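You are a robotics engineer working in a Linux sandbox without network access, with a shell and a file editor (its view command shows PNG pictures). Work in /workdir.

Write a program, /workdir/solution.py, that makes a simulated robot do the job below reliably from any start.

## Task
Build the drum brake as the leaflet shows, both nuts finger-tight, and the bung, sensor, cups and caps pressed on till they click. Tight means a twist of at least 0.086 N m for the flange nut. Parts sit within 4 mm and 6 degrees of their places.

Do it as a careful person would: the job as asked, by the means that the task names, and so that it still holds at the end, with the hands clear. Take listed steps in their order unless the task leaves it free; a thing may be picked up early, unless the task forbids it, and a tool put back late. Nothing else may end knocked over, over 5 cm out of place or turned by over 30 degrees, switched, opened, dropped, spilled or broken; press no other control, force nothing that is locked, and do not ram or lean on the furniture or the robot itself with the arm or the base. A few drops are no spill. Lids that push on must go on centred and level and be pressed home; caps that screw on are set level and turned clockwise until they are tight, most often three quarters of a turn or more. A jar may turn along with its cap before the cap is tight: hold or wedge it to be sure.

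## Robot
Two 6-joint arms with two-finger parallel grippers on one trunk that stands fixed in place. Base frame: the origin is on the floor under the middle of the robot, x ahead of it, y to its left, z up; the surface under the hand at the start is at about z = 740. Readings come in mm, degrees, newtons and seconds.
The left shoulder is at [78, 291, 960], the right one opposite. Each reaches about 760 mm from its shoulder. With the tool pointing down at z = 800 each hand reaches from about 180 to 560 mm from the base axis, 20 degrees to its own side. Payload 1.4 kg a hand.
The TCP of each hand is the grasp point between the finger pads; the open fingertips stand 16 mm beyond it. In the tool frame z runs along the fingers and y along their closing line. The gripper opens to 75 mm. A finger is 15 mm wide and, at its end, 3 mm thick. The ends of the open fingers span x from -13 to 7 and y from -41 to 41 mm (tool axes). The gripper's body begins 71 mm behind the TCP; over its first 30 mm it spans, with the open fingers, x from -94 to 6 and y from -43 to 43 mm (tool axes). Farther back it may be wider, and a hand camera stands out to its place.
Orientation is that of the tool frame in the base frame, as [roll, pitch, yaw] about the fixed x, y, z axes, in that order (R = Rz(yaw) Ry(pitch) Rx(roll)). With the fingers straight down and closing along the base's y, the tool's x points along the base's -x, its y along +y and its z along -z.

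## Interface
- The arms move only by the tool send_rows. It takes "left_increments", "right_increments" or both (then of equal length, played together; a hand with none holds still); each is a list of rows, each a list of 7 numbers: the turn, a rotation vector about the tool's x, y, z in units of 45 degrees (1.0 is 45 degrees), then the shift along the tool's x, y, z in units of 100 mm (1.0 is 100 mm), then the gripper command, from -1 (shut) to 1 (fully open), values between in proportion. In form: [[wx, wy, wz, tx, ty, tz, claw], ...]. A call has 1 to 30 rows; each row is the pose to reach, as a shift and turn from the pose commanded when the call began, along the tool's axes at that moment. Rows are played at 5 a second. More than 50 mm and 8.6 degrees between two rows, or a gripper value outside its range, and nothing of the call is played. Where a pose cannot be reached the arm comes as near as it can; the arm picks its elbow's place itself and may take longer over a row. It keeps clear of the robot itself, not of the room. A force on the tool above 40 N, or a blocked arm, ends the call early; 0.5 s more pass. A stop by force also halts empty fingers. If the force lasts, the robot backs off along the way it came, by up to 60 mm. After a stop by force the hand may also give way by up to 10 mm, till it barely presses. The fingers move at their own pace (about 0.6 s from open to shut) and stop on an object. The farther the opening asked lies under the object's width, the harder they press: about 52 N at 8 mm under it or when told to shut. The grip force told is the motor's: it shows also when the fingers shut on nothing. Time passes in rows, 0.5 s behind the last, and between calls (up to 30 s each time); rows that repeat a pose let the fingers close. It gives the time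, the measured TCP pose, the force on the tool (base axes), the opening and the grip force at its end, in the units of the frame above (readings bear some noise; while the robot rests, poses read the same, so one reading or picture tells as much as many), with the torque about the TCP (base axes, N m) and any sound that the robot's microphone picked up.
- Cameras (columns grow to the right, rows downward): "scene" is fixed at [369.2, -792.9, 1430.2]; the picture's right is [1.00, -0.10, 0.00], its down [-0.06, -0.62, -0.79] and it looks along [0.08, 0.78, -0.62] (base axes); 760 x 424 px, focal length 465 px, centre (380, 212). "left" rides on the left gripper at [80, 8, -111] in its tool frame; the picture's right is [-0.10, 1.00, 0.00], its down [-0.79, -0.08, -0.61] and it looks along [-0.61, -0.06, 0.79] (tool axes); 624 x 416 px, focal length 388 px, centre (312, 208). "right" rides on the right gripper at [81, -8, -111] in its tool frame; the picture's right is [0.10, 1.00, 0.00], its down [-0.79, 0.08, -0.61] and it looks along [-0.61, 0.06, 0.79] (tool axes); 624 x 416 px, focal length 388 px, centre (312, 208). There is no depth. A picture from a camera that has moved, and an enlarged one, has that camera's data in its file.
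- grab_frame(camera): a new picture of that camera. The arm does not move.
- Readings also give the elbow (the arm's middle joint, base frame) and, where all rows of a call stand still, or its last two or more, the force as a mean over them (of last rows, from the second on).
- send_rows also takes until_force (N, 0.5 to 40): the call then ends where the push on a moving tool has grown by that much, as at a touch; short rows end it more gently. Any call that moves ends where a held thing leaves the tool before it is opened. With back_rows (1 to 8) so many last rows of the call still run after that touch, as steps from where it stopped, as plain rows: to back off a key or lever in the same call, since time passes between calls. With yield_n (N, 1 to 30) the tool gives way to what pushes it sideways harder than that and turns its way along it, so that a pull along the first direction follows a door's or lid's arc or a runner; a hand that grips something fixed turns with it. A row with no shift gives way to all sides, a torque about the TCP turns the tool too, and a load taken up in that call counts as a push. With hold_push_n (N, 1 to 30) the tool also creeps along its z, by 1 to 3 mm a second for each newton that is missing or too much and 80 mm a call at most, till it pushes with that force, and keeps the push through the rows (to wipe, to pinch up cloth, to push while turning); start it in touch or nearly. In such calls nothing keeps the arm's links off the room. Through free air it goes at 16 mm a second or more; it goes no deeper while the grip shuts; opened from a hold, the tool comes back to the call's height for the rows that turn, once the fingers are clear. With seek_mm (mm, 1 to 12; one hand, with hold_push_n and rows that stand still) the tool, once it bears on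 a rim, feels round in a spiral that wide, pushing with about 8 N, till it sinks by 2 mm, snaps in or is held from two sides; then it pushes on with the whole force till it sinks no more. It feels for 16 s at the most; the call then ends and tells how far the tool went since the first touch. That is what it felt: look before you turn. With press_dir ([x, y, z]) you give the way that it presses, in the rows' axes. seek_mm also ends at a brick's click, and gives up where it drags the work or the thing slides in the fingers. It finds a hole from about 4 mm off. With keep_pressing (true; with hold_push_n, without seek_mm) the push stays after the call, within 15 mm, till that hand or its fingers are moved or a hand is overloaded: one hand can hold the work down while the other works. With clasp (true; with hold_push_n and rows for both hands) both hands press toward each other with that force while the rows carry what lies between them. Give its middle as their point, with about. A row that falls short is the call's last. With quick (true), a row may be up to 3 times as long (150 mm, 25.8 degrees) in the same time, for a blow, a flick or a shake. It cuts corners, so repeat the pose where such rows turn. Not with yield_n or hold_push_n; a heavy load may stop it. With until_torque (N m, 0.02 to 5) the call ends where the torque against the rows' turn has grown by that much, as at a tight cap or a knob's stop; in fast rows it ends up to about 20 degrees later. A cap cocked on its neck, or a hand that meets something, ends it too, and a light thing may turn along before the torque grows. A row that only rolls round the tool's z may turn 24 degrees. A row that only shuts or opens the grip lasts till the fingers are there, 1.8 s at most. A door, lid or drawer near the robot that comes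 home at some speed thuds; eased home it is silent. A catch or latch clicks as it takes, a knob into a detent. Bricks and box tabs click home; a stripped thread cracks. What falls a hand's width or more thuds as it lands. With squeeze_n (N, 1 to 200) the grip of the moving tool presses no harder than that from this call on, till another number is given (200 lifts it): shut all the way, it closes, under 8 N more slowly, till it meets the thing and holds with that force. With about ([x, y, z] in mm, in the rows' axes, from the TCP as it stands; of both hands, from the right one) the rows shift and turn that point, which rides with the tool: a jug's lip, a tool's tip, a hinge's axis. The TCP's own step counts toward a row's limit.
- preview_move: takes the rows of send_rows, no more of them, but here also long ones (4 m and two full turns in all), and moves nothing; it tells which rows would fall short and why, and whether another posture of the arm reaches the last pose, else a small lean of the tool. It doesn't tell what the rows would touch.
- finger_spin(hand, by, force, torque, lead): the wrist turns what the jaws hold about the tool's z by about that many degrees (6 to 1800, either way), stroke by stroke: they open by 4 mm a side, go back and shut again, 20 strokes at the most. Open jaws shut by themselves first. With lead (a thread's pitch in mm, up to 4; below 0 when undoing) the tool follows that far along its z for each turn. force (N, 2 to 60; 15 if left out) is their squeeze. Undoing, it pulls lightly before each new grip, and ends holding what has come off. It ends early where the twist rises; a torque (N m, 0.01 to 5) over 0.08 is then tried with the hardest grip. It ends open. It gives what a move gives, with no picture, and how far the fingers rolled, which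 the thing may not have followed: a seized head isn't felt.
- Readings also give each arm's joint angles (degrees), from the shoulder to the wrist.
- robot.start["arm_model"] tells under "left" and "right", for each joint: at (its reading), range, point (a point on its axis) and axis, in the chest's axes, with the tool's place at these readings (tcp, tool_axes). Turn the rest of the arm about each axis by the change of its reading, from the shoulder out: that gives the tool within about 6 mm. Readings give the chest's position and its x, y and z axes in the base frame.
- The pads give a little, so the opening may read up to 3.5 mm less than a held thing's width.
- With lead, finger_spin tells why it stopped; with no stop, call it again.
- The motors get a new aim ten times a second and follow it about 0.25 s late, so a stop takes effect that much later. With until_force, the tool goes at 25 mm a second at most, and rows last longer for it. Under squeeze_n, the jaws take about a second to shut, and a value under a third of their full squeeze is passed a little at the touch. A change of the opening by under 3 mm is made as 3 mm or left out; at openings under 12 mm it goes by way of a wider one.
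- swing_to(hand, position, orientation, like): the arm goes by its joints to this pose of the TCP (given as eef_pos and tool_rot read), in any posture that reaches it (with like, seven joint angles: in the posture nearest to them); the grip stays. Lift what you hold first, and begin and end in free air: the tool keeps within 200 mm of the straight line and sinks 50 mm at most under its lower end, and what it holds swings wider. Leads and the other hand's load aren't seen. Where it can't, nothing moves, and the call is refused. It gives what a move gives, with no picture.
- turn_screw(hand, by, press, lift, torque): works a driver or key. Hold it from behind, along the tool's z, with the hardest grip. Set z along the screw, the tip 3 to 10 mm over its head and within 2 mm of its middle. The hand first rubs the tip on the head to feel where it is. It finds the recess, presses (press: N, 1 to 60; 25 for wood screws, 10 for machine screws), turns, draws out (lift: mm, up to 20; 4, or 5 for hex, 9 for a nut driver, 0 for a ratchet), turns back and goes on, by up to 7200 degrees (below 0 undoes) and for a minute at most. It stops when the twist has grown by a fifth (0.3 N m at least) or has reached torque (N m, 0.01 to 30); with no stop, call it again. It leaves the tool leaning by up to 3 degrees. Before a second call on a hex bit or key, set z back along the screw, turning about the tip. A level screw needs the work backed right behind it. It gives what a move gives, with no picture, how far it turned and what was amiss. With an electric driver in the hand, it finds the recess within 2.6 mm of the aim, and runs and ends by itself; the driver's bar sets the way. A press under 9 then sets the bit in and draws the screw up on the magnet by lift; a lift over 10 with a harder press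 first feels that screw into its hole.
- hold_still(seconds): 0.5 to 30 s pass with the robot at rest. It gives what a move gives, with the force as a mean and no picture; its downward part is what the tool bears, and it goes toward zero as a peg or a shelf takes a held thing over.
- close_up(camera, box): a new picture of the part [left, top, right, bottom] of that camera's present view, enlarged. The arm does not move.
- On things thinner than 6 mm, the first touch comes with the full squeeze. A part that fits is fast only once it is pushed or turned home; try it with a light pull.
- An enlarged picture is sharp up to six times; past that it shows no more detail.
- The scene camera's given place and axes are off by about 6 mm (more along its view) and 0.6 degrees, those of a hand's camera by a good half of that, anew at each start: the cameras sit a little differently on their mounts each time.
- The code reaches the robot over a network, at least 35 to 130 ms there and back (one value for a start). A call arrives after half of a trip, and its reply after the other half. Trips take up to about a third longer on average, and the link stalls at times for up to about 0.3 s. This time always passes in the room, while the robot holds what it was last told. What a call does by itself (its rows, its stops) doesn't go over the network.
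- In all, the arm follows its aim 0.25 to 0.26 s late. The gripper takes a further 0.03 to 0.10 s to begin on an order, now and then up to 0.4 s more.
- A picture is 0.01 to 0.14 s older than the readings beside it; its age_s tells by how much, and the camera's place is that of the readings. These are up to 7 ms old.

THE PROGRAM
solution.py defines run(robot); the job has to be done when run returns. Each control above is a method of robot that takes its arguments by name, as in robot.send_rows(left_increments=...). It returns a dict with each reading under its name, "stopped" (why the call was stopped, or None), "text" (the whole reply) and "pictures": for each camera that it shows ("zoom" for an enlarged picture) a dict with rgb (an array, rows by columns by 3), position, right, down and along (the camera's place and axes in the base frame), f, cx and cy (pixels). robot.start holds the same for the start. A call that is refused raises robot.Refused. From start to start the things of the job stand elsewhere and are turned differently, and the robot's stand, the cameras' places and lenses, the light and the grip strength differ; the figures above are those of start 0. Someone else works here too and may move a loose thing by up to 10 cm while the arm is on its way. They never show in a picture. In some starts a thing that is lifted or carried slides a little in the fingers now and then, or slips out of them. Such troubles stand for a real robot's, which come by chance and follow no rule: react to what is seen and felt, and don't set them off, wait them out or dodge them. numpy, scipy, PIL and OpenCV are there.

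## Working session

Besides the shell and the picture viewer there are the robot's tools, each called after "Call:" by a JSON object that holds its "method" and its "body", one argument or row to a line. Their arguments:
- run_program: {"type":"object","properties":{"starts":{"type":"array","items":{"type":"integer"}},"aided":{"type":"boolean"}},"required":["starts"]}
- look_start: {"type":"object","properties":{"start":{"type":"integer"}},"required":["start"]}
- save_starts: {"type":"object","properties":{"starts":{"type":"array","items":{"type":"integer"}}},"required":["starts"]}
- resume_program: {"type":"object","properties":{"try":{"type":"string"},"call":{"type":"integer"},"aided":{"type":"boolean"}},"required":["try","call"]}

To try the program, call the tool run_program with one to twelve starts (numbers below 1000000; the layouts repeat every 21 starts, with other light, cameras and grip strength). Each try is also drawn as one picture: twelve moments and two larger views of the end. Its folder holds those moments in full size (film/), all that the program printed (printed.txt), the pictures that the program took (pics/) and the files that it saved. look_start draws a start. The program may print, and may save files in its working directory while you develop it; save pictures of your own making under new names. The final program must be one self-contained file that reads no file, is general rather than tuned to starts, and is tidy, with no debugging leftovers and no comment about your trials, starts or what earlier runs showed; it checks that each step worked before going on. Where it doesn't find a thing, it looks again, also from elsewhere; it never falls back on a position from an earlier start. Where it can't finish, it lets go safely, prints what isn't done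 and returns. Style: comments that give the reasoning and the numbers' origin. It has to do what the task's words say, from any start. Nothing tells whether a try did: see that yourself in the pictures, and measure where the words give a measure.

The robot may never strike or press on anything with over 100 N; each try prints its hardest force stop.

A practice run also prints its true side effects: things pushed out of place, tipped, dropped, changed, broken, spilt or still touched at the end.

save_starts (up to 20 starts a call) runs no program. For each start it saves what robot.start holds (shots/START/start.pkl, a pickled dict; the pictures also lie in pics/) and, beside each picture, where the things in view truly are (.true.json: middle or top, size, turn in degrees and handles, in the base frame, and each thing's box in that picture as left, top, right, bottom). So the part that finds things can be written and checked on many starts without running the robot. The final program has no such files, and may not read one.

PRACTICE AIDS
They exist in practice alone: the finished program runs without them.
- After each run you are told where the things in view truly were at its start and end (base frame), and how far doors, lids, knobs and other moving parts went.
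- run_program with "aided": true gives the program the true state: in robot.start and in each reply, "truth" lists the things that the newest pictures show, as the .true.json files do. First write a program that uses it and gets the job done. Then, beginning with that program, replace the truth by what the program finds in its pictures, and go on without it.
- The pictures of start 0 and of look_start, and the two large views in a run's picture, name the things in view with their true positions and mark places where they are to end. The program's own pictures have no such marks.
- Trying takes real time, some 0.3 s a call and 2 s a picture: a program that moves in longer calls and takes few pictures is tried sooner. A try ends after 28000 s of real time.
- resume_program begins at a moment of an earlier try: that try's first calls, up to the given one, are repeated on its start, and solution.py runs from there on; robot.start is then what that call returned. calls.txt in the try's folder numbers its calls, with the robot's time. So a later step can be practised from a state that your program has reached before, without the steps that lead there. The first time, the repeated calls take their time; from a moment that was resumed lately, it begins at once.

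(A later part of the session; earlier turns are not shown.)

```bash
cd /workdir/dev; cat src/60_plan.py; cat src/20_parts.py
```

```text
# ---------------------------------------------------------------- choosing a grasp

# The fingertips touch things 2 mm sooner than their pictures suggest.
FEELER = FINGER_RINGS + (FINGER_RINGS[..., 2:] > 0) * 2.0 * UP
FINGER_SIDE = np.r_[FEELER[:, 0], FEELER[::-1, 3]] * (1, 0, 1)
# The gripper's body and the camera on its bracket, as the scene camera shows them, with a little to spare.
HAND_BOXES = [np.array([(x, y, z) for x in xs for y in (-half, half) for z in zs], float)
              for xs, half, zs in (((-98, 12), 69, (-94, -53)), ((-48, 102), 24, (-144, -106)), ((-85, 0), 45, (-240, -90)))]
SIGHT = unit(np.array([-80.0, 0, 127]))   # from the camera to the fingertips
DETOUR = 1.5                              # the cost of putting a thing down on its way


@lru_cache(maxsize=None)
def hand_pieces(shut, opened):
    """Convex hulls round the half of the hand at y > 0, while it opens from one width to another."""
    fingers = [np.concatenate([FEELER[some].reshape(-1, 3) + (0, width / 2, 0) for width in (shut, opened)])
               for some in (slice(3, 6), slice(2, 4), slice(0, 3))]
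    return [(points, np.unique(ConvexHull(points).equations.round(6), axis=0)) for points in fingers + HAND_BOXES]


def clearance(tool, points, shut, opened):
    """The gap between the hand and the table or the points. Heights are known best, so 2 mm less of it will do there."""
    points = apply(inv(tool), points - 2 * UP)
    points[:, 1] = np.abs(points[:, 1])
    gap = 6.0
    for corners, planes in hand_pieces(shut, opened):
        near = points[((points > corners.min(0) - gap) & (points < corners.max(0) + gap)).all(1)]
        lowest = apply(tool, np.r_[corners, corners * (1, -1, 1)])[:, 2].min()
        gap = min(gap, lowest - TABLE + 2, (near @ planes[:, :3].T + planes[:, 3]).max(1).min(initial=gap))
    return gap


@dataclass
class Grasp:
    grip: Grip
    tool: np.ndarray   # in the part's frame
    cost: float

    @property
    def opening(self):
        return min(max(self.grip.width + 8, 14), 75)   # under 12 mm, the fingers would go by way of a wider opening


@lru_cache(maxsize=None)
def grasps_of(kind, tipped):
    """Each grip from both sides, with the tool tilted about the closing line: so the arm reaches much farther. A part
    that is tipped over may also be taken from its side or its underside."""
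    grasps = []
    for grip in kind.grips:
        ways = [(swing, 0) for swing in grip.swings]
        if tipped:
            ways = [(swing, 0) for swing in range(-180, 180, 15)] if len(ways) > 1 else [(0, tip) for tip in (0, 90, 180, 270)]
        for tilt in (*range(-44, 61, 4), 50, 54):   # at about 54, the camera meets the table
            tilted = turn(y=180 - tilt)
            a = apply(tilted, FINGER_SIDE)
            b, height = np.roll(a, -1, 0), a[:, 2].min() + grip.sink
            cut = (a[:, 2] > height) != (b[:, 2] > height)
            ends = a[cut, 0] + (height - a[cut, 2]) / (b - a)[cut, 2] * (b - a)[cut, 0]
            middle = np.clip(ends.mean(), a[a[:, 2].argmin(), 0] - 5, a[a[:, 2].argmin(), 0] + 5)
            # A tilted finger may also stop short of the part's middle, to stay clear of what is behind it.
            for side, (swing, tip), short in product((0, 180) if kind.symmetry == 1 else (0,), ways, (0, 4) if tilt > 30 else (0,)):
                point = grip.point + (kind.middle[2] - grip.point[2]) * (1 - np.cos(np.radians(tip))) * UP
                tool = shift(*point) @ turn(z=grip.yaw + side) @ turn(swing, tip) @ shift(-middle - short, 0, -height) @ tilted
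                grasps.append(Grasp(grip, tool, grip.cost + (tilt / 35) ** 2 + min(abs(swing) / 20, 1.5) ** 2 + short / 2))
    return grasps


@dataclass
class Plan:
    cost: float
    arm: Arm
    grasp: Grasp
    start: np.ndarray
    goal: np.ndarray
    first: np.ndarray   # the turns of the part's frame that the grasp goes with, where it lies and where it is to go
    last: np.ndarray
    way_in: np.ndarray  # level steps that take the hand, and then the part, round the plate's rim
    way_out: np.ndarray
    openings: tuple = ()   # of the fingers, at both ends


class Site:
    """One end of a part's way, with what is near it. A fine one needs a steep view and an arm that follows well."""

    def __init__(self, scene, thing, place, fine):
        self.place, self.kind, self.fine, self.failures = place, thing.kind, fine, scene.failures
        middle = apply(place, thing.kind.middle)
        points = np.concatenate([apply(other.place, other.kind.shape.cloud) for other in scene.things if other is not thing])
        self.points = points[norm(points[:, :2] - middle[:2]) < 150 + thing.kind.size]
        self.own = apply(place, thing.kind.shape.cloud)
        self.ways_in = self.ways_out = [np.zeros(3)]
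        if self.own[:, 2].min() < RAILS - 3:
            self.ways_in = np.outer((0, 8, 16, 28, 45), unit((middle - scene.plate.pose[:3, 3]) * (1, 1, 0)))
            self.ways_out = [way for way in self.ways_in if norm((self.own + way - scene.plate.pose[:3, 3])[:, :2]).min() > 116]

    def options(self, arm, grasp):
        """The turns under which the arm can take this grasp here, the easiest first: (strain, turn)."""
        found = []
        for turned in self.kind.turns():
            tool = self.place @ turned @ grasp.tool
            # A round part that lies on its side is taken with the closing line about level.
            if self.kind.symmetry or abs(self.place[2, 2]) > 0.9 or abs(tool[2, 1]) < 0.14:
                flat = max(np.degrees(np.arccos(-tool[2, :3] @ SIGHT)) - 45, 0) / 10
                failed = sum(norm(to_twist(inv(failure) @ tool) / (80, 80, 80, 20, 20, 20)) < 1 for failure in self.failures)
                found.append(((arm.strain(tool) + flat ** 2 if self.fine else arm.strain(tool, 9) / 2) + 2 * failed, turned))
        return sorted((one for one in found if one[0] < np.inf), key=lambda one: one[0])

    def best(self, options, grasp, bound):
        """The cheapest of these options that leaves room for the hand: (cost, turn, way in, way out)."""
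        def price(gap):
            return max(4.5 - gap, 0) ** 2 / 4 if gap > 1.5 else np.inf

        def easiest(tool, ways, shut, opened, past_it):
            best, there = (np.inf, None), clearance(tool, self.points, shut, opened)
            for way in ways:
                if norm(way) / 40 + price(there) >= best[0]:
                    break
                steps = [shift(*way * share + lift * UP) @ tool for share, lift in ((0.5, 0), (1, 1), (1, 10), (1, 22), (1, 36))]
                gap = min(there, *(clearance(step, self.points, shut, opened) for step in steps))
                if past_it and way.any():
                    gap = min(gap, *(clearance(step, self.own, opened, opened + 0.1) for step in steps))
                best = min(best, (norm(way) / 40 + price(gap), way), key=lambda one: one[0])
            return best

        best, width, opening = (bound, None, None, None), grasp.grip.width, grasp.opening
        for strain, turned in options:
            tool = self.place @ turned @ grasp.tool
            if (strain < best[0] and strain + 2 * price(clearance(tool, self.points, width + 2, opening)) < best[0]
                    and clearance(tool, self.own, opening, opening + 0.1) > 2):
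                cost_in, way_in = easiest(tool, self.ways_in, width + 2, opening, True)
                cost_out, way_out = (easiest(tool, self.ways_out, width, width + 2, False) if len(self.ways_in) > 1
                                     else (cost_in, way_in))
                if strain + cost_in + cost_out < best[0]:
                    best = strain + cost_in + cost_out, turned, way_in, way_out
        return best

    def opening(self, grasp, turned, way):
        """The widest opening that there is room for: the soft arm strays by up to 6 mm on its way down and up."""
        tool, openings = self.place @ turned @ grasp.tool, [min(grasp.opening + more, 75) for more in (12, 8, 4, 0)]
        steps = [tool] + [shift(*way + lift * UP) @ tool for lift in (1, 10, 22, 36)]
        gaps = [min(clearance(step, self.points, grasp.grip.width + 2, opening) for step in steps) for opening in openings]
        return next(opening for opening, gap in zip(openings, gaps) if gap > min(gaps[-1], 5) - 0.3)


def plan_move(scene, thing, first, last, fine, bound=np.inf):
    """The best plan to take a thing from one place to another with one grasp; None if there is none under the bound."""
    sites, tries = [Site(scene, thing, first, False), Site(scene, thing, last, fine)], []
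    for arm in scene.arms:
        for grasp in grasps_of(thing.kind, lean(first) > 20):
            puts = grasp.cost < bound and sites[1].options(arm, grasp)
            picks = puts and grasp.cost + puts[0][0] < bound and sites[0].options(arm, grasp)
            if picks:
                tries.append((grasp.cost + picks[0][0] + puts[0][0], arm, grasp, picks, puts))
    best = None
    for least, arm, grasp, picks, puts in sorted(tries, key=lambda one: one[0]):
        if least >= bound:
            break
        put = sites[1].best(puts, grasp, bound - grasp.cost - picks[0][0])
        pick = put if put[1] is None else sites[0].best(picks, grasp, bound - grasp.cost - put[0])
        if pick[1] is not None:
            bound = grasp.cost + pick[0] + put[0]
            best = Plan(bound, arm, grasp, first, last, pick[1], put[1], pick[2], pick[3])
    if best:
        best.openings = sites[0].opening(best.grasp, best.first, best.way_in), sites[1].opening(best.grasp, best.last, 0)
    return best


def free_places(scene, thing, tip=0):
    """Poses for a thing on the table in front of the plate, where both arms get at it: the roomiest for each heading."""
    kind = thing.kind
    others = KDTree(np.concatenate([apply(other.place, other.kind.shape.cloud[::5])[:, :2]
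                                    for other in scene.things if other is not thing]))
    for yaw in range(0, 360, 45) if tip else (0, 45, -45, 90, -90) if kind.size > 20 else (0,):
        places = []
        for x, y in product(range(320, 441, 20), range(-160, 221, 20)):
            place = shift(x, y) @ turn(z=yaw) @ shift(*-apply(turn(y=tip), kind.middle)[:2]) @ kind.rest(TABLE, y=tip)
            own = apply(place, kind.shape.corners)[:, :2]
            room = others.query(np.r_[own, [(x, y)]])[0].min()
            if room > 15 and own[:, 0].min() > NEAR_EDGE + 30:
                places.append((min(room, 45) - abs(y) / 10 - abs(x - 370) / 10, place))
        if places:
            yield max(places, key=lambda one: one[0])[1]


def plan_step(scene, thing, seat):
    """The plan for a thing's next move: to its seat, or to a place from which it gets there much better."""
    best = plan_move(scene, thing, thing.pose, seat, True)
    bound = best.cost if best else np.inf
    # The cover is too flat, and the strut too uneven, to be taken well from the bare table.
    for place in free_places(scene, thing) if bound > DETOUR + 1 and not (best and thing.kind in (COVER, STRUT)) else ():
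        second = plan_move(scene, thing, place, seat, True, bound - DETOUR)
        first = second and plan_move(scene, thing, thing.pose, place, False, 4 * (bound - DETOUR - second.cost))
        if first:
            best, bound = first, DETOUR + second.cost + first.cost / 4
            best.cost = bound
    return best


def plan_retreat(scene, thing, plan):
    """The plan to put a held thing down again: where it came from, unless that was on the plate."""
    ways = [(place, turned) for place in (free_places(scene, thing) if scene.on_plate(apply(plan.start, thing.kind.middle)) else ())
            for _, turned in Site(scene, thing, place, False).options(plan.arm, plan.grasp)]
    goal, last = ways[0] if ways else (shift(*plan.way_out) @ plan.start, plan.first)
    return replace(plan, goal=goal, last=last, openings=(plan.grasp.opening,) * 2)


def plan_way_out(scene, thing):
    """A move for a thing that can't be brought nearer to its seat as it is: onto its side, from where it can be stood
    up, or else a move of a neighbour out of the hand's way. Tells the plan and what it moves."""
    def cheapest(thing, first, places):
        return min(filter(None, (plan_move(scene, thing, first, place, False) for place in places)),
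                   key=lambda plan: plan.cost, default=None)

    if lean(thing.pose) > 20:
        routes = [(cheapest(thing, thing.pose, [place]), cheapest(thing, place, free_places(scene, thing)))
                  for place in free_places(scene, thing, 90)]
        routes = [route for route in routes if all(route)]
        if routes:
            return min(routes, key=lambda route: route[0].cost + route[1].cost)[0], thing
    for other in sorted(scene.things, key=lambda other: norm(other.middle - thing.middle) - other.kind.size):
        near = norm(other.middle - thing.middle) < other.kind.size + thing.kind.size + 60
        plan = near and other is not thing and other.kind.seats and not other.seat and cheapest(other, other.pose, free_places(scene, other))
        if plan:
            return plan, other
    return None, thing


# ---------------------------------------------------------------- the brake's parts
# All sizes were measured in enlarged pictures of the parts, the seats in the leaflet's drawings. The plate's frame
# has its origin in the middle of the plate's floor and its x axis towards the wheel cylinder's socket.

TABLE = 740.0            # the table's height, as the task gives it
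FLOOR = TABLE + 28.0     # the plate's floor, on its pedestal
RAILS = TABLE + 13.0     # the top of the rails that flat parts lie on in the tray
ALONG_Y = turn(x=-90)    # lays a turned piece down


def shade(radius):
    """The darkness at the bottom of a deep hole."""
    return lathe([(radius, 0.8), (0, 0.8)], "dark").plain()


def dish_shape():
    return (lathe([(113, -5.3), (113, 8.2), (110.7, 8.2), (110.7, 0), (0, 0)], "post dark post dark", count=72)
            + lathe([(15.7, 0), (15.7, 4.3), (0, 4.3)], "metal light", count=36))


def plate_shape():
    shape = dish_shape()
    for x, y, outer, inner, top in ((-27, 29, 11, 7.15, 12.2), (-24, -22, 10, 6.2, 6.2)):
        shape += lathe([(outer, 0), (outer, top - 0.5), (outer - 0.5, top), (inner + 1.25, top), (inner, top - 1.25),
                        (inner, 0)], "dark light light light dark", x, y, creases=(1, 4))
    side = pin(-78, 15, 4, 0, 37) + pin(0, 79, 2.5, 0, 41)
    for x, y in ((-77, 34), (-12, 62), (72, 48)):
        side += lathe([(4.8, 0), (4.8, 14), (3.8, 15), (0, 15)], "post post dark", x, y, 18, (0, 2))
    outer, inner = oblong(33, 35, x=72), oblong(26.8, 28.8, x=72)
    socket = loft([level(outer, 0), level(outer, 6), level(inner, 6), level(inner, 0)], "dark light dark", (1, 2))
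    pedestal = slab(oblong(84, 254), -28, -22, "grey") + sum(
        lathe([(7, -22), (7, -16), (0, -16)], "metal", x, y, 6) for x in (-31, 31) for y in (-115, 115))
    return shape + side + side.mirrored() + socket + pedestal.plain()


def tray_shape():
    return slab(oblong(194, 120), 0, 3, "tray") + sum(
        slab(oblong(192, 5, y=y), 3, 13, "tray") for y in (-56.5, -14, 14, 56.5))


def cylinder_shape():
    end = [(0, -38), (4, -38), (5, -37), (5, -33), (9.9, -33), (13.6, -24), (13, -24)]
    body = lathe(end + [(r, -z) for r, z in end[::-1]],
                 "metal metal metal black black black grey black black black metal metal metal",
                 count=32, creases=(1, 4, 5, 8, 9, 12))
    return body.at(shift(z=20.4) @ ALONG_Y) + slab(oblong(26, 28, 1), 0, 10, "grey")


def shoe_shape(third_pin):
    """A shoe as it sits on the plate's left side."""
    inner = [(-68, 25.2), (-62, 34), (-45, 36), (-28, 46), (0, 52), (26, 48), (42, 42), (60, 39.1)]
    return (slab(np.r_[arc(93.5, 25.2, 164.2, 25), inner], 15, 18, "web", [(0, 79, 3.15)])
            + band(93.5, 95.5, 32.2, 147.8, 0, 33, "web") + band(95.5, 100, 35, 145, 1, 32, "brown")
            + pin(48, 60, 3, 18, 30.5) + pin(-57, 44, 3, 18, 29.5) + pin(*third_pin, 3, 18, 26.5))


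def nut_shape():
    hexagon = [level(arc(r / np.cos(np.pi / 6), 0, 300, 6), z) for r, z in ((6.4, 1.6), (6.4, 11.4), (6, 11.8), (3.4, 11.8))]
    return (lathe([(4.3, 0), (8.25, 0), (8.25, 1.6), (6.4, 3)], "metal", creases=(0, 1, 2)) + loft(hexagon, "metal", (1, 2))
            + lathe([(4.8, 11.8), (4.3, 11.8), (4.3, 0)], "metal", creases=(1,)) + shade(4.3))


def pawl_shape():
    outline = np.r_[arc(7.45, -78, 102, 7, 48, 60), [(29.9, 64.6)], arc(6.1, 60, 215, 6, 16, 66), [(11.6, 58), (7.7, 51.2)],
                    arc(4.4, 180, 360, 7, 12.1, 27.2), [(16.4, 48.5), (19.4, 53.7), (24.6, 50.4), (28.3, 49.6)]]
    return slab(outline, 0, 3, "orange", [(48, 60, 3.5), (16, 66, 3.5)]) + pin(28, 57, 3, 3, 15)


def lever_shape():
    outline = np.r_[arc(7.4, -94, 86, 7, 48, -60), [(30, -50), (-28.6, -47)], arc(7.3, 50, 230, 7, -41, -44),
                    [(-36.5, -59.8), (-32.4, -61.6), (29.3, -64.8)]]
    return (slab(outline, 0, 3, "brass", [(48, -60, 3.5), (-32, -54, 3.5)]) + pin(28, -57, 3, 3, 15)
            + slab(oblong(10, 2.4, 0, -41.3, -41), 3, 13.5, "brass"))


def strut_shape():
    fork = slab([(7, 44.2), (7, 64), (3.9, 64), (3.9, 52.4), (-3.9, 52.4), (-3.9, 64), (-7, 64), (-7, 44.2)], 0, 8, "metal")
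    rod = (lathe([(4, -44.2), (4, 44.2)], "metal", creases=())
           + lathe([(4, 24), (9.5, 24), (9.5, 28), (4, 28)], "brass", creases=(1, 2)))
    return rod.at(shift(z=4) @ ALONG_Y) + fork + fork.at(turn(z=180))


def spring_shape(span, coil, paint):
    """A return spring: a close-wound coil between two eyes of round wire."""
    wire = np.insert(arc(1.1, 330, 0, 12, 5.4, 1.1), 1, 0, 1)
    end = (loft([apply(shift(y=span / 2) @ turn(z=angle), wire) for angle in range(0, 361, 20)], paint, ())
           + lathe([(1.1, coil / 2), (1.1, span / 2 - 5.4)], paint, count=12, creases=()).at(shift(z=1.1) @ ALONG_Y))
    body = lathe([(0, -coil / 2), (5.55, -coil / 2), (5.55, coil / 2), (0, coil / 2)], paint, creases=(1, 2))
    return body.at(shift(z=6) @ ALONG_Y) + end + end.mirrored()


@dataclass
class Grip:
    """A way to hold a part, in the part's frame."""
    point: tuple            # midway between the pads
    yaw: float              # 0 closes along y
    width: float
    sink: float             # how far the fingertips reach below the point
    swings: tuple = (0,)    # turns out of the level that the closing line may take, on a round bar
    cost: float = 0.0       # how much less welcome it is than the best grip


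@dataclass(eq=False)
class Kind:
    """One sort of part. Its own frame has its origin on the underside, and the plate's axes when it is seated."""
    name: str
    shape: Shape
    paint: str              # the colour to look for
    symmetry: int = 1       # equal poses in one turn; 0 if it is round
    seats: list = field(default_factory=list)
    travel: float = 0.0     # how far above the seat it first meets its pin or hole
    grips: list = field(default_factory=list)
    clicks: bool = False
    screws: bool = False
    spots: tuple = (None,)  # where that colour may show, if not in the middle
    in_tray: bool = False
    pegs: tuple = ()        # the pins of other parts that it goes onto: their kind, and x and y in the plate's frame
    drop: float = 0.0       # how far above the seat it is let go
    rolls: int = 0          # how far it may roll about its y axis when it falls; 90 if its two faces are alike

    @cached_property
    def middle(self):
        return (self.shape.corners.min(0) + self.shape.corners.max(0)) / 2

    @cached_property
    def size(self):
        return norm(self.shape.corners - self.middle).max()

    @property
    def fastens(self):
        return self.clicks or self.screws

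    def rest(self, height, x=0, y=0):
        """Its pose on a level when it is tipped about its axes by these angles."""
        return shift(z=height - apply(turn(x, y), self.shape.corners)[:, 2].min()) @ turn(x, y)

    def turns(self, step=15):
        """The turns that leave it looking the same."""
        return [turn(z=angle) for angle in np.arange(0, 360, 360 / self.symmetry if self.symmetry else step)]


def in_place(name, shape, paint, origin, **more):
    """A kind whose shape is given in the plate's frame."""
    return Kind(name, shape.at(shift(-origin[0], -origin[1])), paint, 1, [origin], **more)


def rim_grips(side):
    return [Grip((96.75 * np.cos(np.radians(angle)), side * (96.75 * np.sin(np.radians(angle)) - 70), 27),
                 side * (angle - 90), 6.5, 7, cost=abs(angle - 90) / 15) for angle in range(70, 111, 10)]


def pin_grips(x, y):
    return [Grip((x, y, 10), yaw, 6, 5) for yaw in range(0, 180, 15)]


def bar_grips(z, width, sink, places, swings):
    return [Grip((0, y, z), 90, width, sink, swings, abs(y) / 15) for y in places]


DISH = Kind("plate's round outline", dish_shape(), "dark", 0)
PLATE = Kind("backing plate", plate_shape(), "dark")
TRAY = Kind("tray", tray_shape(), "tray", 2)
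SENSOR = Kind("sensor", lathe([(0, 0), (7, 0), (7, 10), (9.5, 10), (9.5, 25), (8.5, 26), (5, 26), (5, 33.5), (4.4, 34.1), (0, 34.1)],
                              "black black purple purple purple purple metal metal metal", creases=(1, 3, 4, 5, 7, 8)),
              "purple", 0, [(-27, 29, 2)], 10, [Grip((0, 0, 21), 0, 19, 6)], clicks=True, rolls=180)
BUNG = Kind("bung", lathe([(0, 0), (6, 0), (6, 5.2), (9, 5.2), (9, 13.4), (7.5, 15.9), (0, 15.9)], "yellow", creases=(3, 4, 5)),
            "yellow", 0, [(-24, -22, 2)], 4.2, [Grip((0, 0, 11), 0, 18, 4)], clicks=True, rolls=180)
BLOCK = Kind("anchor block", slab(oblong(20, 48, 3), 0, 18, "grey", [(0, 15, 4.3), (0, -15, 4.3)], "dark"), "grey", 2,
             [(-78, 0, 0)], 37, [Grip((0, 0, 12), 90, 20, 7), Grip((0, 0, 12), 0, 48, 7, cost=0.5)], rolls=90)
CYLINDER = Kind("wheel cylinder", cylinder_shape(), "grey", 2, [(72, 0, 0)], 6,
                bar_grips(20.4, 26, 4.5, (0,), (-12, 0, 12)), rolls=180)
LEADING = in_place("leading shoe", shoe_shape((16, 66)), "brown", (0, 70, 0), travel=26, grips=rim_grips(1),
                   spots=level(arc(98, 55, 125, 3, y=-70), 26))
TRAILING = in_place("trailing shoe", shoe_shape((-32, 54)).mirrored(), "brown", (0, -70, 0), travel=26,
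                    grips=rim_grips(-1), spots=level(arc(98, -55, -125, 3, y=70), 26))
COVER = Kind("cover plate", slab(oblong(22, 68, 6), 0, 3, "brass", [(0, 15, 4.5), (0, -15, 4.5)]), "brass", 2,
             [(-78, 0, 18)], 19, [Grip((0, 0, 1.5), 90, 22, 4), Grip((0, 0, 1.5), 0, 68, 4, cost=1),
                                  Grip((0, 0, 1.5), 90, 22, 1.5, cost=4)], in_tray=True, drop=3.5)
NUT = Kind("flange nut", nut_shape(), "metal", 6, [(-78, 15, 21), (-78, -15, 21)], 16, [Grip((0, 0, 8.5), 0, 13, 3.5)],
           screws=True, drop=6.5, rolls=180)
GREEN = Kind("hold-down spring", lathe([(8.3, 0.8), (8.3, 13.2), (6.6, 13.2), (6.6, 0.8)], "green") + shade(6.6), "green", 0,
             [(0, 79, 18), (0, -79, 18)], 23, [Grip((0, 0, 8), 0, 16.6, 4)], drop=2, rolls=90)
CUP = Kind("spring cup", lathe([(2.8, 0), (10.6, 0), (10.6, 2.7), (10.6, 9.1), (9.4, 9.1), (9.4, 4), (3.8, 4), (2.8, 3.2), (2.8, 0)],
                               "metal", count=32, creases=range(2, 9)),
           "metal", 0, [(0, 79, 32), (0, -79, 32)], 9, [Grip((0, 0, 5.5), 0, 21.2, 3.7)], clicks=True, rolls=180)
PAWL = in_place("pawl", pawl_shape(), "orange", (28, 57, 18), travel=12.5, grips=pin_grips(0, 0), in_tray=True,
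                pegs=((LEADING, 48, 60), (LEADING, 16, 66)))
LEVER = in_place("handbrake lever", lever_shape(), "brass", (8, -56, 18), travel=12.5, grips=pin_grips(20, -1), in_tray=True,
                 pegs=((TRAILING, 48, -60), (TRAILING, -32, -54)))
STRUT = Kind("strut", strut_shape(), "brass", 1, [(28, 0, 21)], 12, bar_grips(4, 8, 5, (-10, 0), (-24, -12, 0, 12, 24)),
             spots=((0, 26, 6),), in_tray=True, pegs=((PAWL, 28, 57), (LEVER, 28, -57)), rolls=90)
RED = Kind("red spring", spring_shape(120, 62, "red"), "red", 2, [(48, 0, 21)], 9.5,
           bar_grips(6, 11.8, 4, (0,), (-12, 0, 12)) + [Grip((0, 0, 7), 0, 64, 4, cost=2)],
           pegs=((LEADING, 48, 60), (TRAILING, 48, -60)), rolls=180)
BLUE = Kind("blue spring", spring_shape(88, 44, "blue"), "blue", 2, [(-57, 0, 18)], 11.5,
            bar_grips(6, 11.8, 4, (0,), (-12, 0, 12)) + [Grip((0, 0, 7), 0, 46, 4, cost=2)],
            pegs=((LEADING, -57, 44), (TRAILING, -57, -44)), rolls=180)
CAP = Kind("pivot cap", lathe([(0, 7), (3.1, 7), (3.1, 0), (7, 0), (7, 9), (6, 10), (0, 10)], "black black teal teal teal teal",
                              creases=(2, 3, 4, 5)),
           "teal", 0, [(48, 60, 23.2), (48, -60, 23.2)], 7.3, [Grip((0, 0, 6), 0, 14, 3.5)], clicks=True, pegs=RED.pegs, rolls=180)

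# The leaflet's order.
STEPS = [SENSOR, BUNG, BLOCK, CYLINDER, LEADING, TRAILING, COVER, NUT, GREEN, CUP, PAWL, LEVER, STRUT, RED, BLUE, CAP]

# ---------------------------------------------------------------- the hand, in the tool's frame

# Sections through a finger, measured in the hand cameras' pictures: z, x of its front and back, and the distance of its
# outer and inner face from the pad's plane.
FINGER = np.array([(-68, 9.7, -94, 21.5, 2.2), (-52, 9.7, -78, 21.5, 2.2), (-28, 6.8, -46.9, 14.9, 2.4),
                   (-10.5, 6.8, -27.9, 7.5, 0.8), (14.5, 6.7, -6.8, 3.05, 0), (16, 6.8, -4.3, 2.75, 0)])
FINGER_RINGS = np.array([[(front, inner, z), (front, outer, z), (back, outer, z), (back, inner, z)]
                         for z, front, back, outer, inner in FINGER])
FINGER_SHAPE = loft(FINGER_RINGS, "finger", (5,))
BODY_SHAPE = slab(oblong(102, 130, x=-43), -90, -57, "finger").plain()


@lru_cache(maxsize=8)
def hand_shape(width):
    finger = FINGER_SHAPE.at(shift(y=width / 2))
    return finger + finger.mirrored() + BODY_SHAPE
```

```bash
cd /workdir/dev; cat src/50_scene.py; cat src/55_find.py
```

```text
# ---------------------------------------------------------------- the things on the table

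NEAR_EDGE = 270.0   # the table begins a little beyond this x
LEAFLET = 145.0     # the leaflet's foot is at least this far behind the plate's middle
FOUND = 0.4         # a poorer fit tells nothing; most true ones have a quality of 0.6 to 0.8
# What may have happened, each as the quality under which it is tried, and the sigmas of a thing's shift and turn.
SLID = ((0.75, (2, 2, 2, 4, 4, 4)), (0.58, (5, 5, 5, 12, 12, 12)))   # in the fingers, or as it was let go
NUDGED = ((0.7, (8, 8, 0.3, 0.2, 0.2, 10)),)                         # over the table
WRIST_PLAY = spread(0.1, 0.2, 0.3, 1.3, 0.7, 0.3)   # by joint: a hand that hangs in balance tips through 2 degrees of play


class Thing:
    """One thing. Its pose is in the base frame, or in the tool's frame while a hand holds it."""

    def __init__(self, belief, kind):
        self.belief, self.kind, self.pose = belief, kind, np.eye(4)
        self.holder = self.seat = None
        self.fast = False   # it has clicked, or is tight
        self.rows = belief.join(self, np.eye(6))

    def spread(self, *sigmas):
        """The covariance of its error, for sigmas along and about the axes that its pose is given in."""
        rot = block_diag(self.pose[:3, :3], self.pose[:3, :3])
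        return rot.T @ spread(*sigmas) @ rot

    def restart(self, pose, *sigmas):
        """Forgets what was known."""
        self.pose = pose
        self.belief.tie(self.rows, np.zeros((6, len(self.belief.cov))), self.spread(*sigmas))

    def correct(self, change):
        self.pose = self.pose @ from_twist(change)

    @property
    def place(self):
        return self.holder.tool @ self.pose if self.holder else self.pose

    @property
    def middle(self):
        return apply(self.place, self.kind.middle)

    @property
    def corners(self):
        return apply(self.place, self.kind.shape.corners)

    def slope(self):
        """How its place changes with the filter's errors."""
        own = self.belief.widen(self.rows, np.eye(6))
        return own + carry(inv(self.pose)) @ self.holder.slope() if self.holder else own

    def doubt(self, *sigmas):
        """Allows for its having moved."""
        self.belief.cov[self.rows, self.rows] += self.spread(*sigmas)


@dataclass
class Wish:
    """A way in which a part may lie."""
    kind: Kind
    rest: np.ndarray
    ground: str
    rough: bool = False   # it may lean on something, or lie a little higher


@dataclass
class Sighting:
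    kind: Kind
    place: np.ndarray
    score: float
    view: int             # tells the pictures apart
    rough: bool = False

    @property
    def middle(self):
        return apply(self.place, self.kind.middle)


def wishes(kind, fallen):
    """The ways in which a kind of part is laid out, or may come to rest after a fall: anywhere, also on its own pin."""
    levels = dict(table=TABLE, tray=RAILS, dark=FLOOR, web=FLOOR + 18)
    laid = [Wish(kind, kind.rest(levels[ground], y=tip), ground) for ground in ["tray" if kind.in_tray else "table"]
            for tip in ((0, 90) if kind is SENSOR else (0,))]
    if not fallen:
        return laid
    tips = [(0, angle) for angle in range(0, kind.rolls + 1, 30)]
    if kind.size > 20:
        tips += [(12, 0), (-12, 0), (0, 12), (0, -12)]
    return (laid + [Wish(kind, kind.rest(height, *tip), ground, True) for ground, height in levels.items() for tip in tips
                    if kind.in_tray or ground != "tray"]
            + [Wish(kind, shift(z=FLOOR + kind.seats[0][2] + lift), "web", True) for lift in (0, kind.travel / 2, kind.travel)])


class Scene:
    """Finds the things and keeps track of them."""

    def __init__(self, robot):
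        self.belief, self.things, self.plate, self.views = Belief(), [], None, 0
        self.arms = [Arm(robot, side, self.belief) for side in AXES]
        self.arm = self.arms[1]   # the one at work
        self.failures = []        # poses of the tool that didn't work out

    def add(self, kind, pose, *sigmas):
        self.things.append(Thing(self.belief, kind))
        self.things[-1].restart(pose, *sigmas)
        return self.things[-1]

    def around(self, arm, middle, size, *but):
        """All that may hide, or lie behind, something at this place, in the camera's frame."""
        back, shape = inv(arm.camera), arm.hand()
        aim = apply(back, middle)
        for thing in self.things:
            other = apply(back, thing.middle)
            reach = size / norm(aim) + thing.kind.size / norm(other)
            if thing not in but and norm(unit(other) - unit(aim)) < 1.2 * reach:
                shape += thing.kind.shape.plain().at(back @ thing.place)
        return shape

    def measure(self, arm, picture, thing, maybe=()):
        """Fits a thing to a picture and, if it is there, learns from that. Tells the fit's quality.

        Maybe it has moved: that is believed only if it makes for a better fit. Where the fixed plate seems to have
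        moved, the arm's wrist has."""
        pose, size = inv(arm.camera) @ thing.place, norm(thing.kind.shape.corners - thing.kind.middle).mean()
        slope = thing.slope() - carry(inv(thing.place) @ arm.tool) @ arm.slope()
        # The model and the picture's blur put an outline off by a little, which tells most on the distance.
        ray = pose[:3, 3] @ pose[:3, :3]
        blurred = 0.06 + 0.2 * norm(ray) / picture.focal
        noise = spread(*[0.08] * 3, *[0.1 + np.degrees(blurred / size)] * 3)
        noise[:3, :3] += np.outer(ray, ray) * (blurred / size) ** 2
        before = slope @ self.belief.cov @ slope.T + noise
        others = self.around(arm, thing.middle, 1.3 * size, thing)
        fit = fit_shape(picture, thing.kind.shape, pose, before, others)
        rows, doubts = thing.rows, [(under, thing.spread(*sigmas)) for under, sigmas in maybe]
        if thing is self.plate:
            rows, doubts = slice(arm.rows.start + 6, arm.rows.start + 12), [(0.6, WRIST_PLAY)]
        for under, doubt in doubts:
            if fit and fit.quality < under:
                wider = before + slope[:, rows] @ doubt @ slope[:, rows].T
                moved = fit_shape(picture, thing.kind.shape, pose, wider, others)
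                if moved and moved.quality > max(fit.quality + 0.07, FOUND) and moved.length > 0.7 * fit.length:
                    self.belief.cov[rows, rows] += doubt
                    fit, before = moved, wider
        if fit and fit.quality > FOUND:
            self.belief.learn(slope, to_twist(inv(pose) @ fit.pose), before, np.linalg.inv(np.linalg.inv(before) + fit.information))
        return fit.quality if fit else 0.0

    def look(self, arm, things, points=None, maybe=()):
        """Measures things in one picture, which is enlarged round the points, if there are any. Tells how well the last
        thing fits, which is the one that may have moved."""
        picture = arm.picture() if points is None else arm.picture_of(points)
        for thing in things[:-1]:
            self.measure(arm, picture, thing)
        return self.measure(arm, picture, things[-1], maybe)

    def viewpoint(self, arm, point, distance, tilt=-15, sideways=0, roll=0, beyond=0.3):
        """A pose from which the camera sees a point just beyond the fingertips, as steeply as the arm can."""
        ahead = apply(arm.mount, distance * unit(np.array([0, -beyond, 1])))
        x, y, _ = point - AXES[arm.side]
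        for tilt in range(tilt, 56, 5):
            goal = (shift(*point) @ turn(z=np.degrees(np.arctan2(y, x))) @ turn(y=-tilt) @ turn(x=sideways)
                    @ turn(z=roll) @ turn(y=180) @ shift(*-ahead))
            if arm.strain(goal) < 3:
                return goal
        return None

    def park(self, arm):
        """Draws an arm back to its own side, clear of the other one and of the table."""
        x, y, _ = AXES[arm.side]
        arm.travel(shift(x + 230, 1.25 * y, TABLE + 190) @ turn(z=0.06 * y) @ turn(y=180))

    def use(self, arm):
        """Only one arm works at a time."""
        if arm is not self.arm:
            self.park(self.arm)
        self.arm = arm

    def on_plate(self, point):
        return norm((point - self.plate.pose[:3, 3])[:2]) < 113 and point[2] > FLOOR

    def find_plate(self, arm, picture):
        """Looks for the round plate, then for its turn. It stands level at a known height."""
        hidden = picture.covered(arm.hand())
        wanted = (hidden == 0) & (self.on_table(arm, picture)[..., 0] > NEAR_EDGE)
        for place in propose(picture, arm.camera, DISH, shift(z=FLOOR), "table", wanted, hidden, 1):
            fits = [fit_shape(picture, PLATE.shape, inv(arm.camera) @ shift(*place[:3, 3]) @ turn(z=yaw),
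                              spread(4, 4, 8, 2.5, 2.5, 8), arm.hand()) for yaw in range(0, 360, 20)]
            fit = max(filter(None, fits), key=lambda fit: fit.quality, default=None)
            if fit and fit.quality > 0.45:
                place = arm.camera @ fit.pose
                self.plate = self.add(PLATE, shift(*place[:2, 3], FLOOR) @ turn(z=heading(place)), 20, 20, 0.3, 0.05, 0.05, 4)

    def on_table(self, arm, picture):
        """Where each pixel's ray meets the table; nowhere, if it is too flat."""
        rays = unit(picture.rays(np.dstack(np.meshgrid(*map(np.arange, picture.size))))) @ arm.camera[:3, :3].T
        return np.where(rays[..., 2:] < -0.45, arm.camera[:3, 3] + rays * (TABLE - arm.camera[2, 3]) / rays[..., 2:], -np.inf)

    def search(self, arm, picture, kinds, fallen, near=None):
        """Sightings of these kinds in a picture, or only near a point."""
        camera, sightings = arm.camera, []
        hidden = cv2.dilate(picture.covered(arm.hand()), np.ones((5, 5), np.uint8))
        points, plate = self.on_table(arm, picture), picture.covered(PLATE.shape.at(inv(camera) @ self.plate.pose)) > 0
        table = (points[..., 0] > NEAR_EDGE) & ~plate
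        # The leaflet stands behind the plate and shows all parts, but none in strong colours at its true size.
        behind = (points[..., 0] > self.plate.pose[0, 3] + LEAFLET) & (np.abs(points[..., 1] - self.plate.pose[1, 3]) < 330)
        if near is not None:
            pixels = np.dstack(np.meshgrid(*map(np.arange, picture.size)))
            close = norm(pixels - picture.project(apply(inv(camera), near))) < (kinds[0].size + 5) * picture.focal / norm(near - camera[:3, 3])
            plate, table = plate & close, table & close
        for wish in [wish for kind in kinds for wish in wishes(kind, fallen)]:
            kind, ground = wish.kind, wish.ground
            wanted = plate if ground in ("dark", "web") else table & ~behind if kind.paint in ("metal", "grey", "brown") else table
            cov = spread(2, 2, 2, 8, 8, 8) if wish.rough else spread(1, 1, 1.5, 0.7, 0.7, 1.5)
            most = len(kind.seats) + (len(kind.spots) == 1) + (kind.paint == "metal")
            for place in [place for spot in kind.spots for place in
                          propose(picture, camera, kind, wish.rest, ground, wanted & (hidden == 0), hidden, most, spot)]:
                others = self.around(arm, apply(place, kind.middle), kind.size, *[one for one in self.things if one.kind.seats])
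                fit = fit_shape(picture, kind.shape, inv(camera) @ place, cov, others, ground)
                if fit:
                    found = camera @ fit.pose
                    sightings.append(Sighting(kind, found if wish.rough else levelled(found, wish.rest),
                                              judge(picture, wish, fit.pose, others, hidden), self.views, wish.rough))
        self.views += 1
        return sightings


def judge(picture, wish, pose, others, hidden):
    """The score of a sighting. A scrap of an outline tells little, and bare metal has next to nothing but its outline."""
    edges = Edges(picture, wish.kind.shape, pose, others, 200, wish.ground)
    pixels = picture.project(apply(pose, wish.kind.shape.cloud[::3]))
    share = (picture.holds(pixels) & (sample(hidden, pixels[None])[0] == 0)).mean()
    if len(edges) < 12 or wish.kind.paint == "metal" and share * edges.alignment() < 0.4:
        return 0.0
    return edges.agreement(picture, pose[None], 1.0, 200)[0] * min(share / 0.6, 1) - 0.05 * wish.rough


def levelled(pose, rest):
    """The pose that is nearest to this one among those that rest like the other."""
    return shift(*pose[:2, 3]) @ turn(z=heading(pose @ inv(rest))) @ shift(*-rest[:2, 3]) @ rest


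# ---------------------------------------------------------------- searching

SEEN = 0.5    # the least quality of a true fit from close by
SURE = 0.68   # no false sighting scores this high
LIKELY = 0.6  # a sighting that scores less gets a picture of its own
# Points on the table to look at, as x and the distance from the middle line. The pictures overlap by a part's size.
NEAR_VIEWS = ((380, 40), (320, 250), (335, 400), (430, 250), (515, 250), (600, 250))
FAR_VIEWS = ((470, 430), (600, 430), (690, 250), (330, 100), (340, 500), (690, 430), (650, 0))
COUNTS = {kind: len(kind.seats) or 1 for kind in STEPS + [TRAY]}


def missing(found):
    """The kinds of which there are more than these things or sightings."""
    return [kind for kind, count in COUNTS.items() if sum(one.kind is kind for one in found) < count]


def choose(sightings, things=()):
    """The best sightings that get in the way neither of each other nor of known things, as far as their kinds are missing."""
    def worth(one):
        """A true thing shows at the same place from elsewhere, too."""
        again = [other.score for other in sightings
                 if other.kind is one.kind and other.view != one.view and norm(other.middle - one.middle) < 12]
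        return one.score + 0.15 * max(again, default=0)

    def rivals(one, other):
        """Parts are laid out apart, but one that has fallen may lie on another."""
        alike, apart = one.kind.paint == other.kind.paint, norm(other.middle - one.middle)
        if TRAY in (one.kind, other.kind) or not alike and (one.rough or one.kind.in_tray != other.kind.in_tray):
            return False
        return apart < (50 if alike and min(one.kind.size, other.kind.size) > 60 else 12 if other.view == one.view else 20)

    def in_turn(ranked):
        chosen = [Sighting(thing.kind, thing.pose, 1, -1) for thing in things if thing.kind in COUNTS]
        for one in ranked:
            if one.kind in missing(chosen) and not any(rivals(one, other) for other in chosen):
                chosen.append(one)
        return [one for one in chosen if one.view >= 0]

    ranked = sorted((one for one in sightings if one.score > 0.35), key=worth, reverse=True)
    best = in_turn(ranked)
    # Each shoe is nearly the other one turned round, so they are also tried the other way round.
    swapped = [in_turn([other for other in ranked if other.kind is not one.kind or not rivals(one, other)])
               for one in best if one.kind in (LEADING, TRAILING)]
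    return max([best] + swapped, key=lambda chosen: sum(map(worth, chosen)))


class Finder:
    """Takes the hand cameras round to find things."""

    def __init__(self, scene):
        self.scene = scene
        self.mirages = []   # the kinds and places of things that weren't there on a closer look
        self.clues = {}     # by kind, where one went missing and whether it may have fallen

    def views(self, points):
        middle = self.scene.plate.pose[1, 3] / 2
        return [(arm, np.array([x, middle + np.copysign(y, AXES[arm.side][1]), TABLE]))
                for arm in self.scene.arms[::-1] for x, y in points]

    def nearest(self, point):
        """The arm for a look at a point; rather the one that is at work."""
        return min(self.scene.arms, key=lambda arm: norm((point - AXES[arm.side])[:2]) - 60 * (arm is self.scene.arm))

    def face(self, arm, *view):
        """Brings an arm's camera to a viewpoint, if it can."""
        goal = self.scene.viewpoint(arm, *view)
        if goal is None:
            return False
        self.scene.use(arm)
        return arm.travel(goal)

    def find_plate(self):
        """Finds the plate, which stands ahead of the robot. Seen from three sides, it also tells each arm's errors."""
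        scene, ahead = self.scene, [(520, 20), (460, 200), (460, -160), (620, 20), (420, 20)]
        for x, y in ahead:
            arm = scene.arms[y < 0]
            if not scene.plate and self.face(arm, np.array([x, y, FLOOR]), 330, 0, 0, 0, 0.17):
                picture = arm.picture()
                scene.find_plate(arm, picture)
        if not scene.plate:
            raise Mishap("the backing plate is nowhere to be seen")
        scene.measure(scene.arm, picture, scene.plate)
        views = [(arm, distance, tilt, side * sideways, side * roll) for arm, side in zip(scene.arms, (1, -1))
                 for distance, tilt, sideways, roll in ((330, 0, 0, 0), (270, -10, 0, 50), (270, 15, 15, -40))]
        for arm, *view in views[1:]:
            if self.face(arm, scene.plate.pose[:3, 3], *view, 0.17):
                scene.look(arm, [scene.plate])

    def sight(self, arm, point, kinds, fallen=False):
        """Sightings of these kinds round a point. What is small and faint is looked for in enlarged pictures."""
        scene = self.scene
        if not kinds or not self.face(arm, point, 290):
            return []
        picture = arm.picture()
        scene.measure(arm, picture, scene.plate)
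        found = scene.search(arm, picture, [kind for kind in kinds if kind not in (NUT, CUP)], fallen)
        faint = [kind for kind in kinds if kind in (NUT, GREEN, CUP)]
        for box in ([0, 0, 330, 220], [294, 0, 624, 220]) if faint else ():
            found += scene.search(arm, arm.picture(box), faint, fallen)
        for one in found:
            one.score -= 0.2 * sum(kind is one.kind and norm(middle - one.middle) < 15 for kind, middle in self.mirages)
        if fallen:   # only a closer look tells which way up it lies
            found = [close for one in choose(found, scene.things) for close in
                     scene.search(arm, arm.picture_of(apply(one.place, one.kind.shape.corners)), [one.kind], True, one.middle)]
        return found

    def take(self, one):
        return self.scene.add(one.kind, one.place, *((4, 4, 4, 8, 8, 8) if one.rough else (4, 4, 0.3, 0.2, 0.2, 3)))

    def survey(self):
        """Looks the table over till all is surely found, and takes the likeliest sightings for true."""
        sightings, seen_again = [], []

        def unsure():
            return missing([one for one in choose(sightings) if one.score > SURE])

        for view in self.views(NEAR_VIEWS):
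            sightings += self.sight(*view, unsure())
        for one in sorted(choose(sightings), key=lambda one: -one.middle[1]):
            if one.score < LIKELY and all(norm(one.middle - point) > 60 for point in seen_again):
                seen_again.append(one.middle)
                sightings += self.sight(self.nearest(one.middle), one.middle, unsure())
        for one in choose(sightings):
            self.take(one)

    def confirm(self, thing, maybe):
        """Measures a thing from two sides, and gives it up unless it fits."""
        arm = self.nearest(thing.middle)
        qualities = [self.scene.look(arm, [self.scene.plate, thing], thing.corners, maybe)
                     for sideways in (-15, 15) if self.face(arm, thing.middle, 250, 10, sideways)]
        if qualities and np.mean(qualities) > SEEN:
            return True
        self.mirages.append((thing.kind, thing.middle))
        self.scene.things.remove(thing)
        return False

    def lose(self, thing, fallen):
        """Gives up where a thing was believed to be. If it lay in the tray, it may have gone with the tray."""
        self.clues[thing.kind] = thing.middle, fallen
        with_tray = thing.kind.in_tray and not fallen
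        self.scene.things = [one for one in self.scene.things if one is not thing and not
                             (with_tray and not one.seat and (one.kind.in_tray or one.kind is TRAY))]

    def look_for(self, kind):
        """Searches round the point where a part went missing, then all over the table. Tells whether it found one."""
        scene = self.scene
        point, fell = self.clues.pop(kind, (np.array([400, 0, TABLE]), False))
        arm, point = self.nearest(point), np.r_[point[:2], TABLE]
        near = [(arm, point + step * unit((point - AXES[arm.side]) * (1, 1, 0))) for step in (-20, -85, 45)]
        far = sorted(self.views(NEAR_VIEWS + FAR_VIEWS), key=lambda view: (view[0] is not arm, norm(view[1] - point)))
        for views, fallen in product((near, far), sorted({fell, True})):
            for view in views:
                found = choose(self.sight(*view, [kind] if fallen else missing(scene.things), fallen), scene.things)
                if kind in [one.kind for one in found if self.confirm(self.take(one), SLID if one.rough else NUDGED)]:
                    return True
        return False
```

```bash
cd /workdir/dev; cat ov.py; ls /workdir/runs | tail -12; ls /workdir/runs/*035*/ | head -20; ls /workdir/runs/ | grep 035
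```

```text
import sys,glob,cv2,u
d=glob.glob('/workdir/runs/%03d_start%s'%(int(sys.argv[1]),sys.argv[2]))[0]
ims=[cv2.imread(d+'/o_%04d.jpg'%int(n))[...,::-1] for n in sys.argv[3:]]
u.mont(ims,'a',2 if len(ims)<=4 else 3,1 if len(ims)<=4 else .75,sys.argv[3:])
034_start15
034_start16
034_start18
034_start19
035_start1
035_start13
035_start14
035_start16
035_start18
035_start19
035_start2
035_start3
/workdir/runs/035_start1/:
calls.txt
ck_067.pkl
ck_094.pkl
ck_122.pkl
ck_146.pkl
ck_169.pkl
ck_192.pkl
ck_223.pkl
ck_245.pkl
ck_328.pkl
ck_412.pkl
ck_456.pkl
ck_486.pkl
ck_528.pkl
ck_553.pkl
ck_602.pkl
ck_652.pkl
ck_678.pkl
ck_724.pkl
035_start1
035_start13
035_start14
035_start16
035_start18
035_start19
035_start2
035_start3
```

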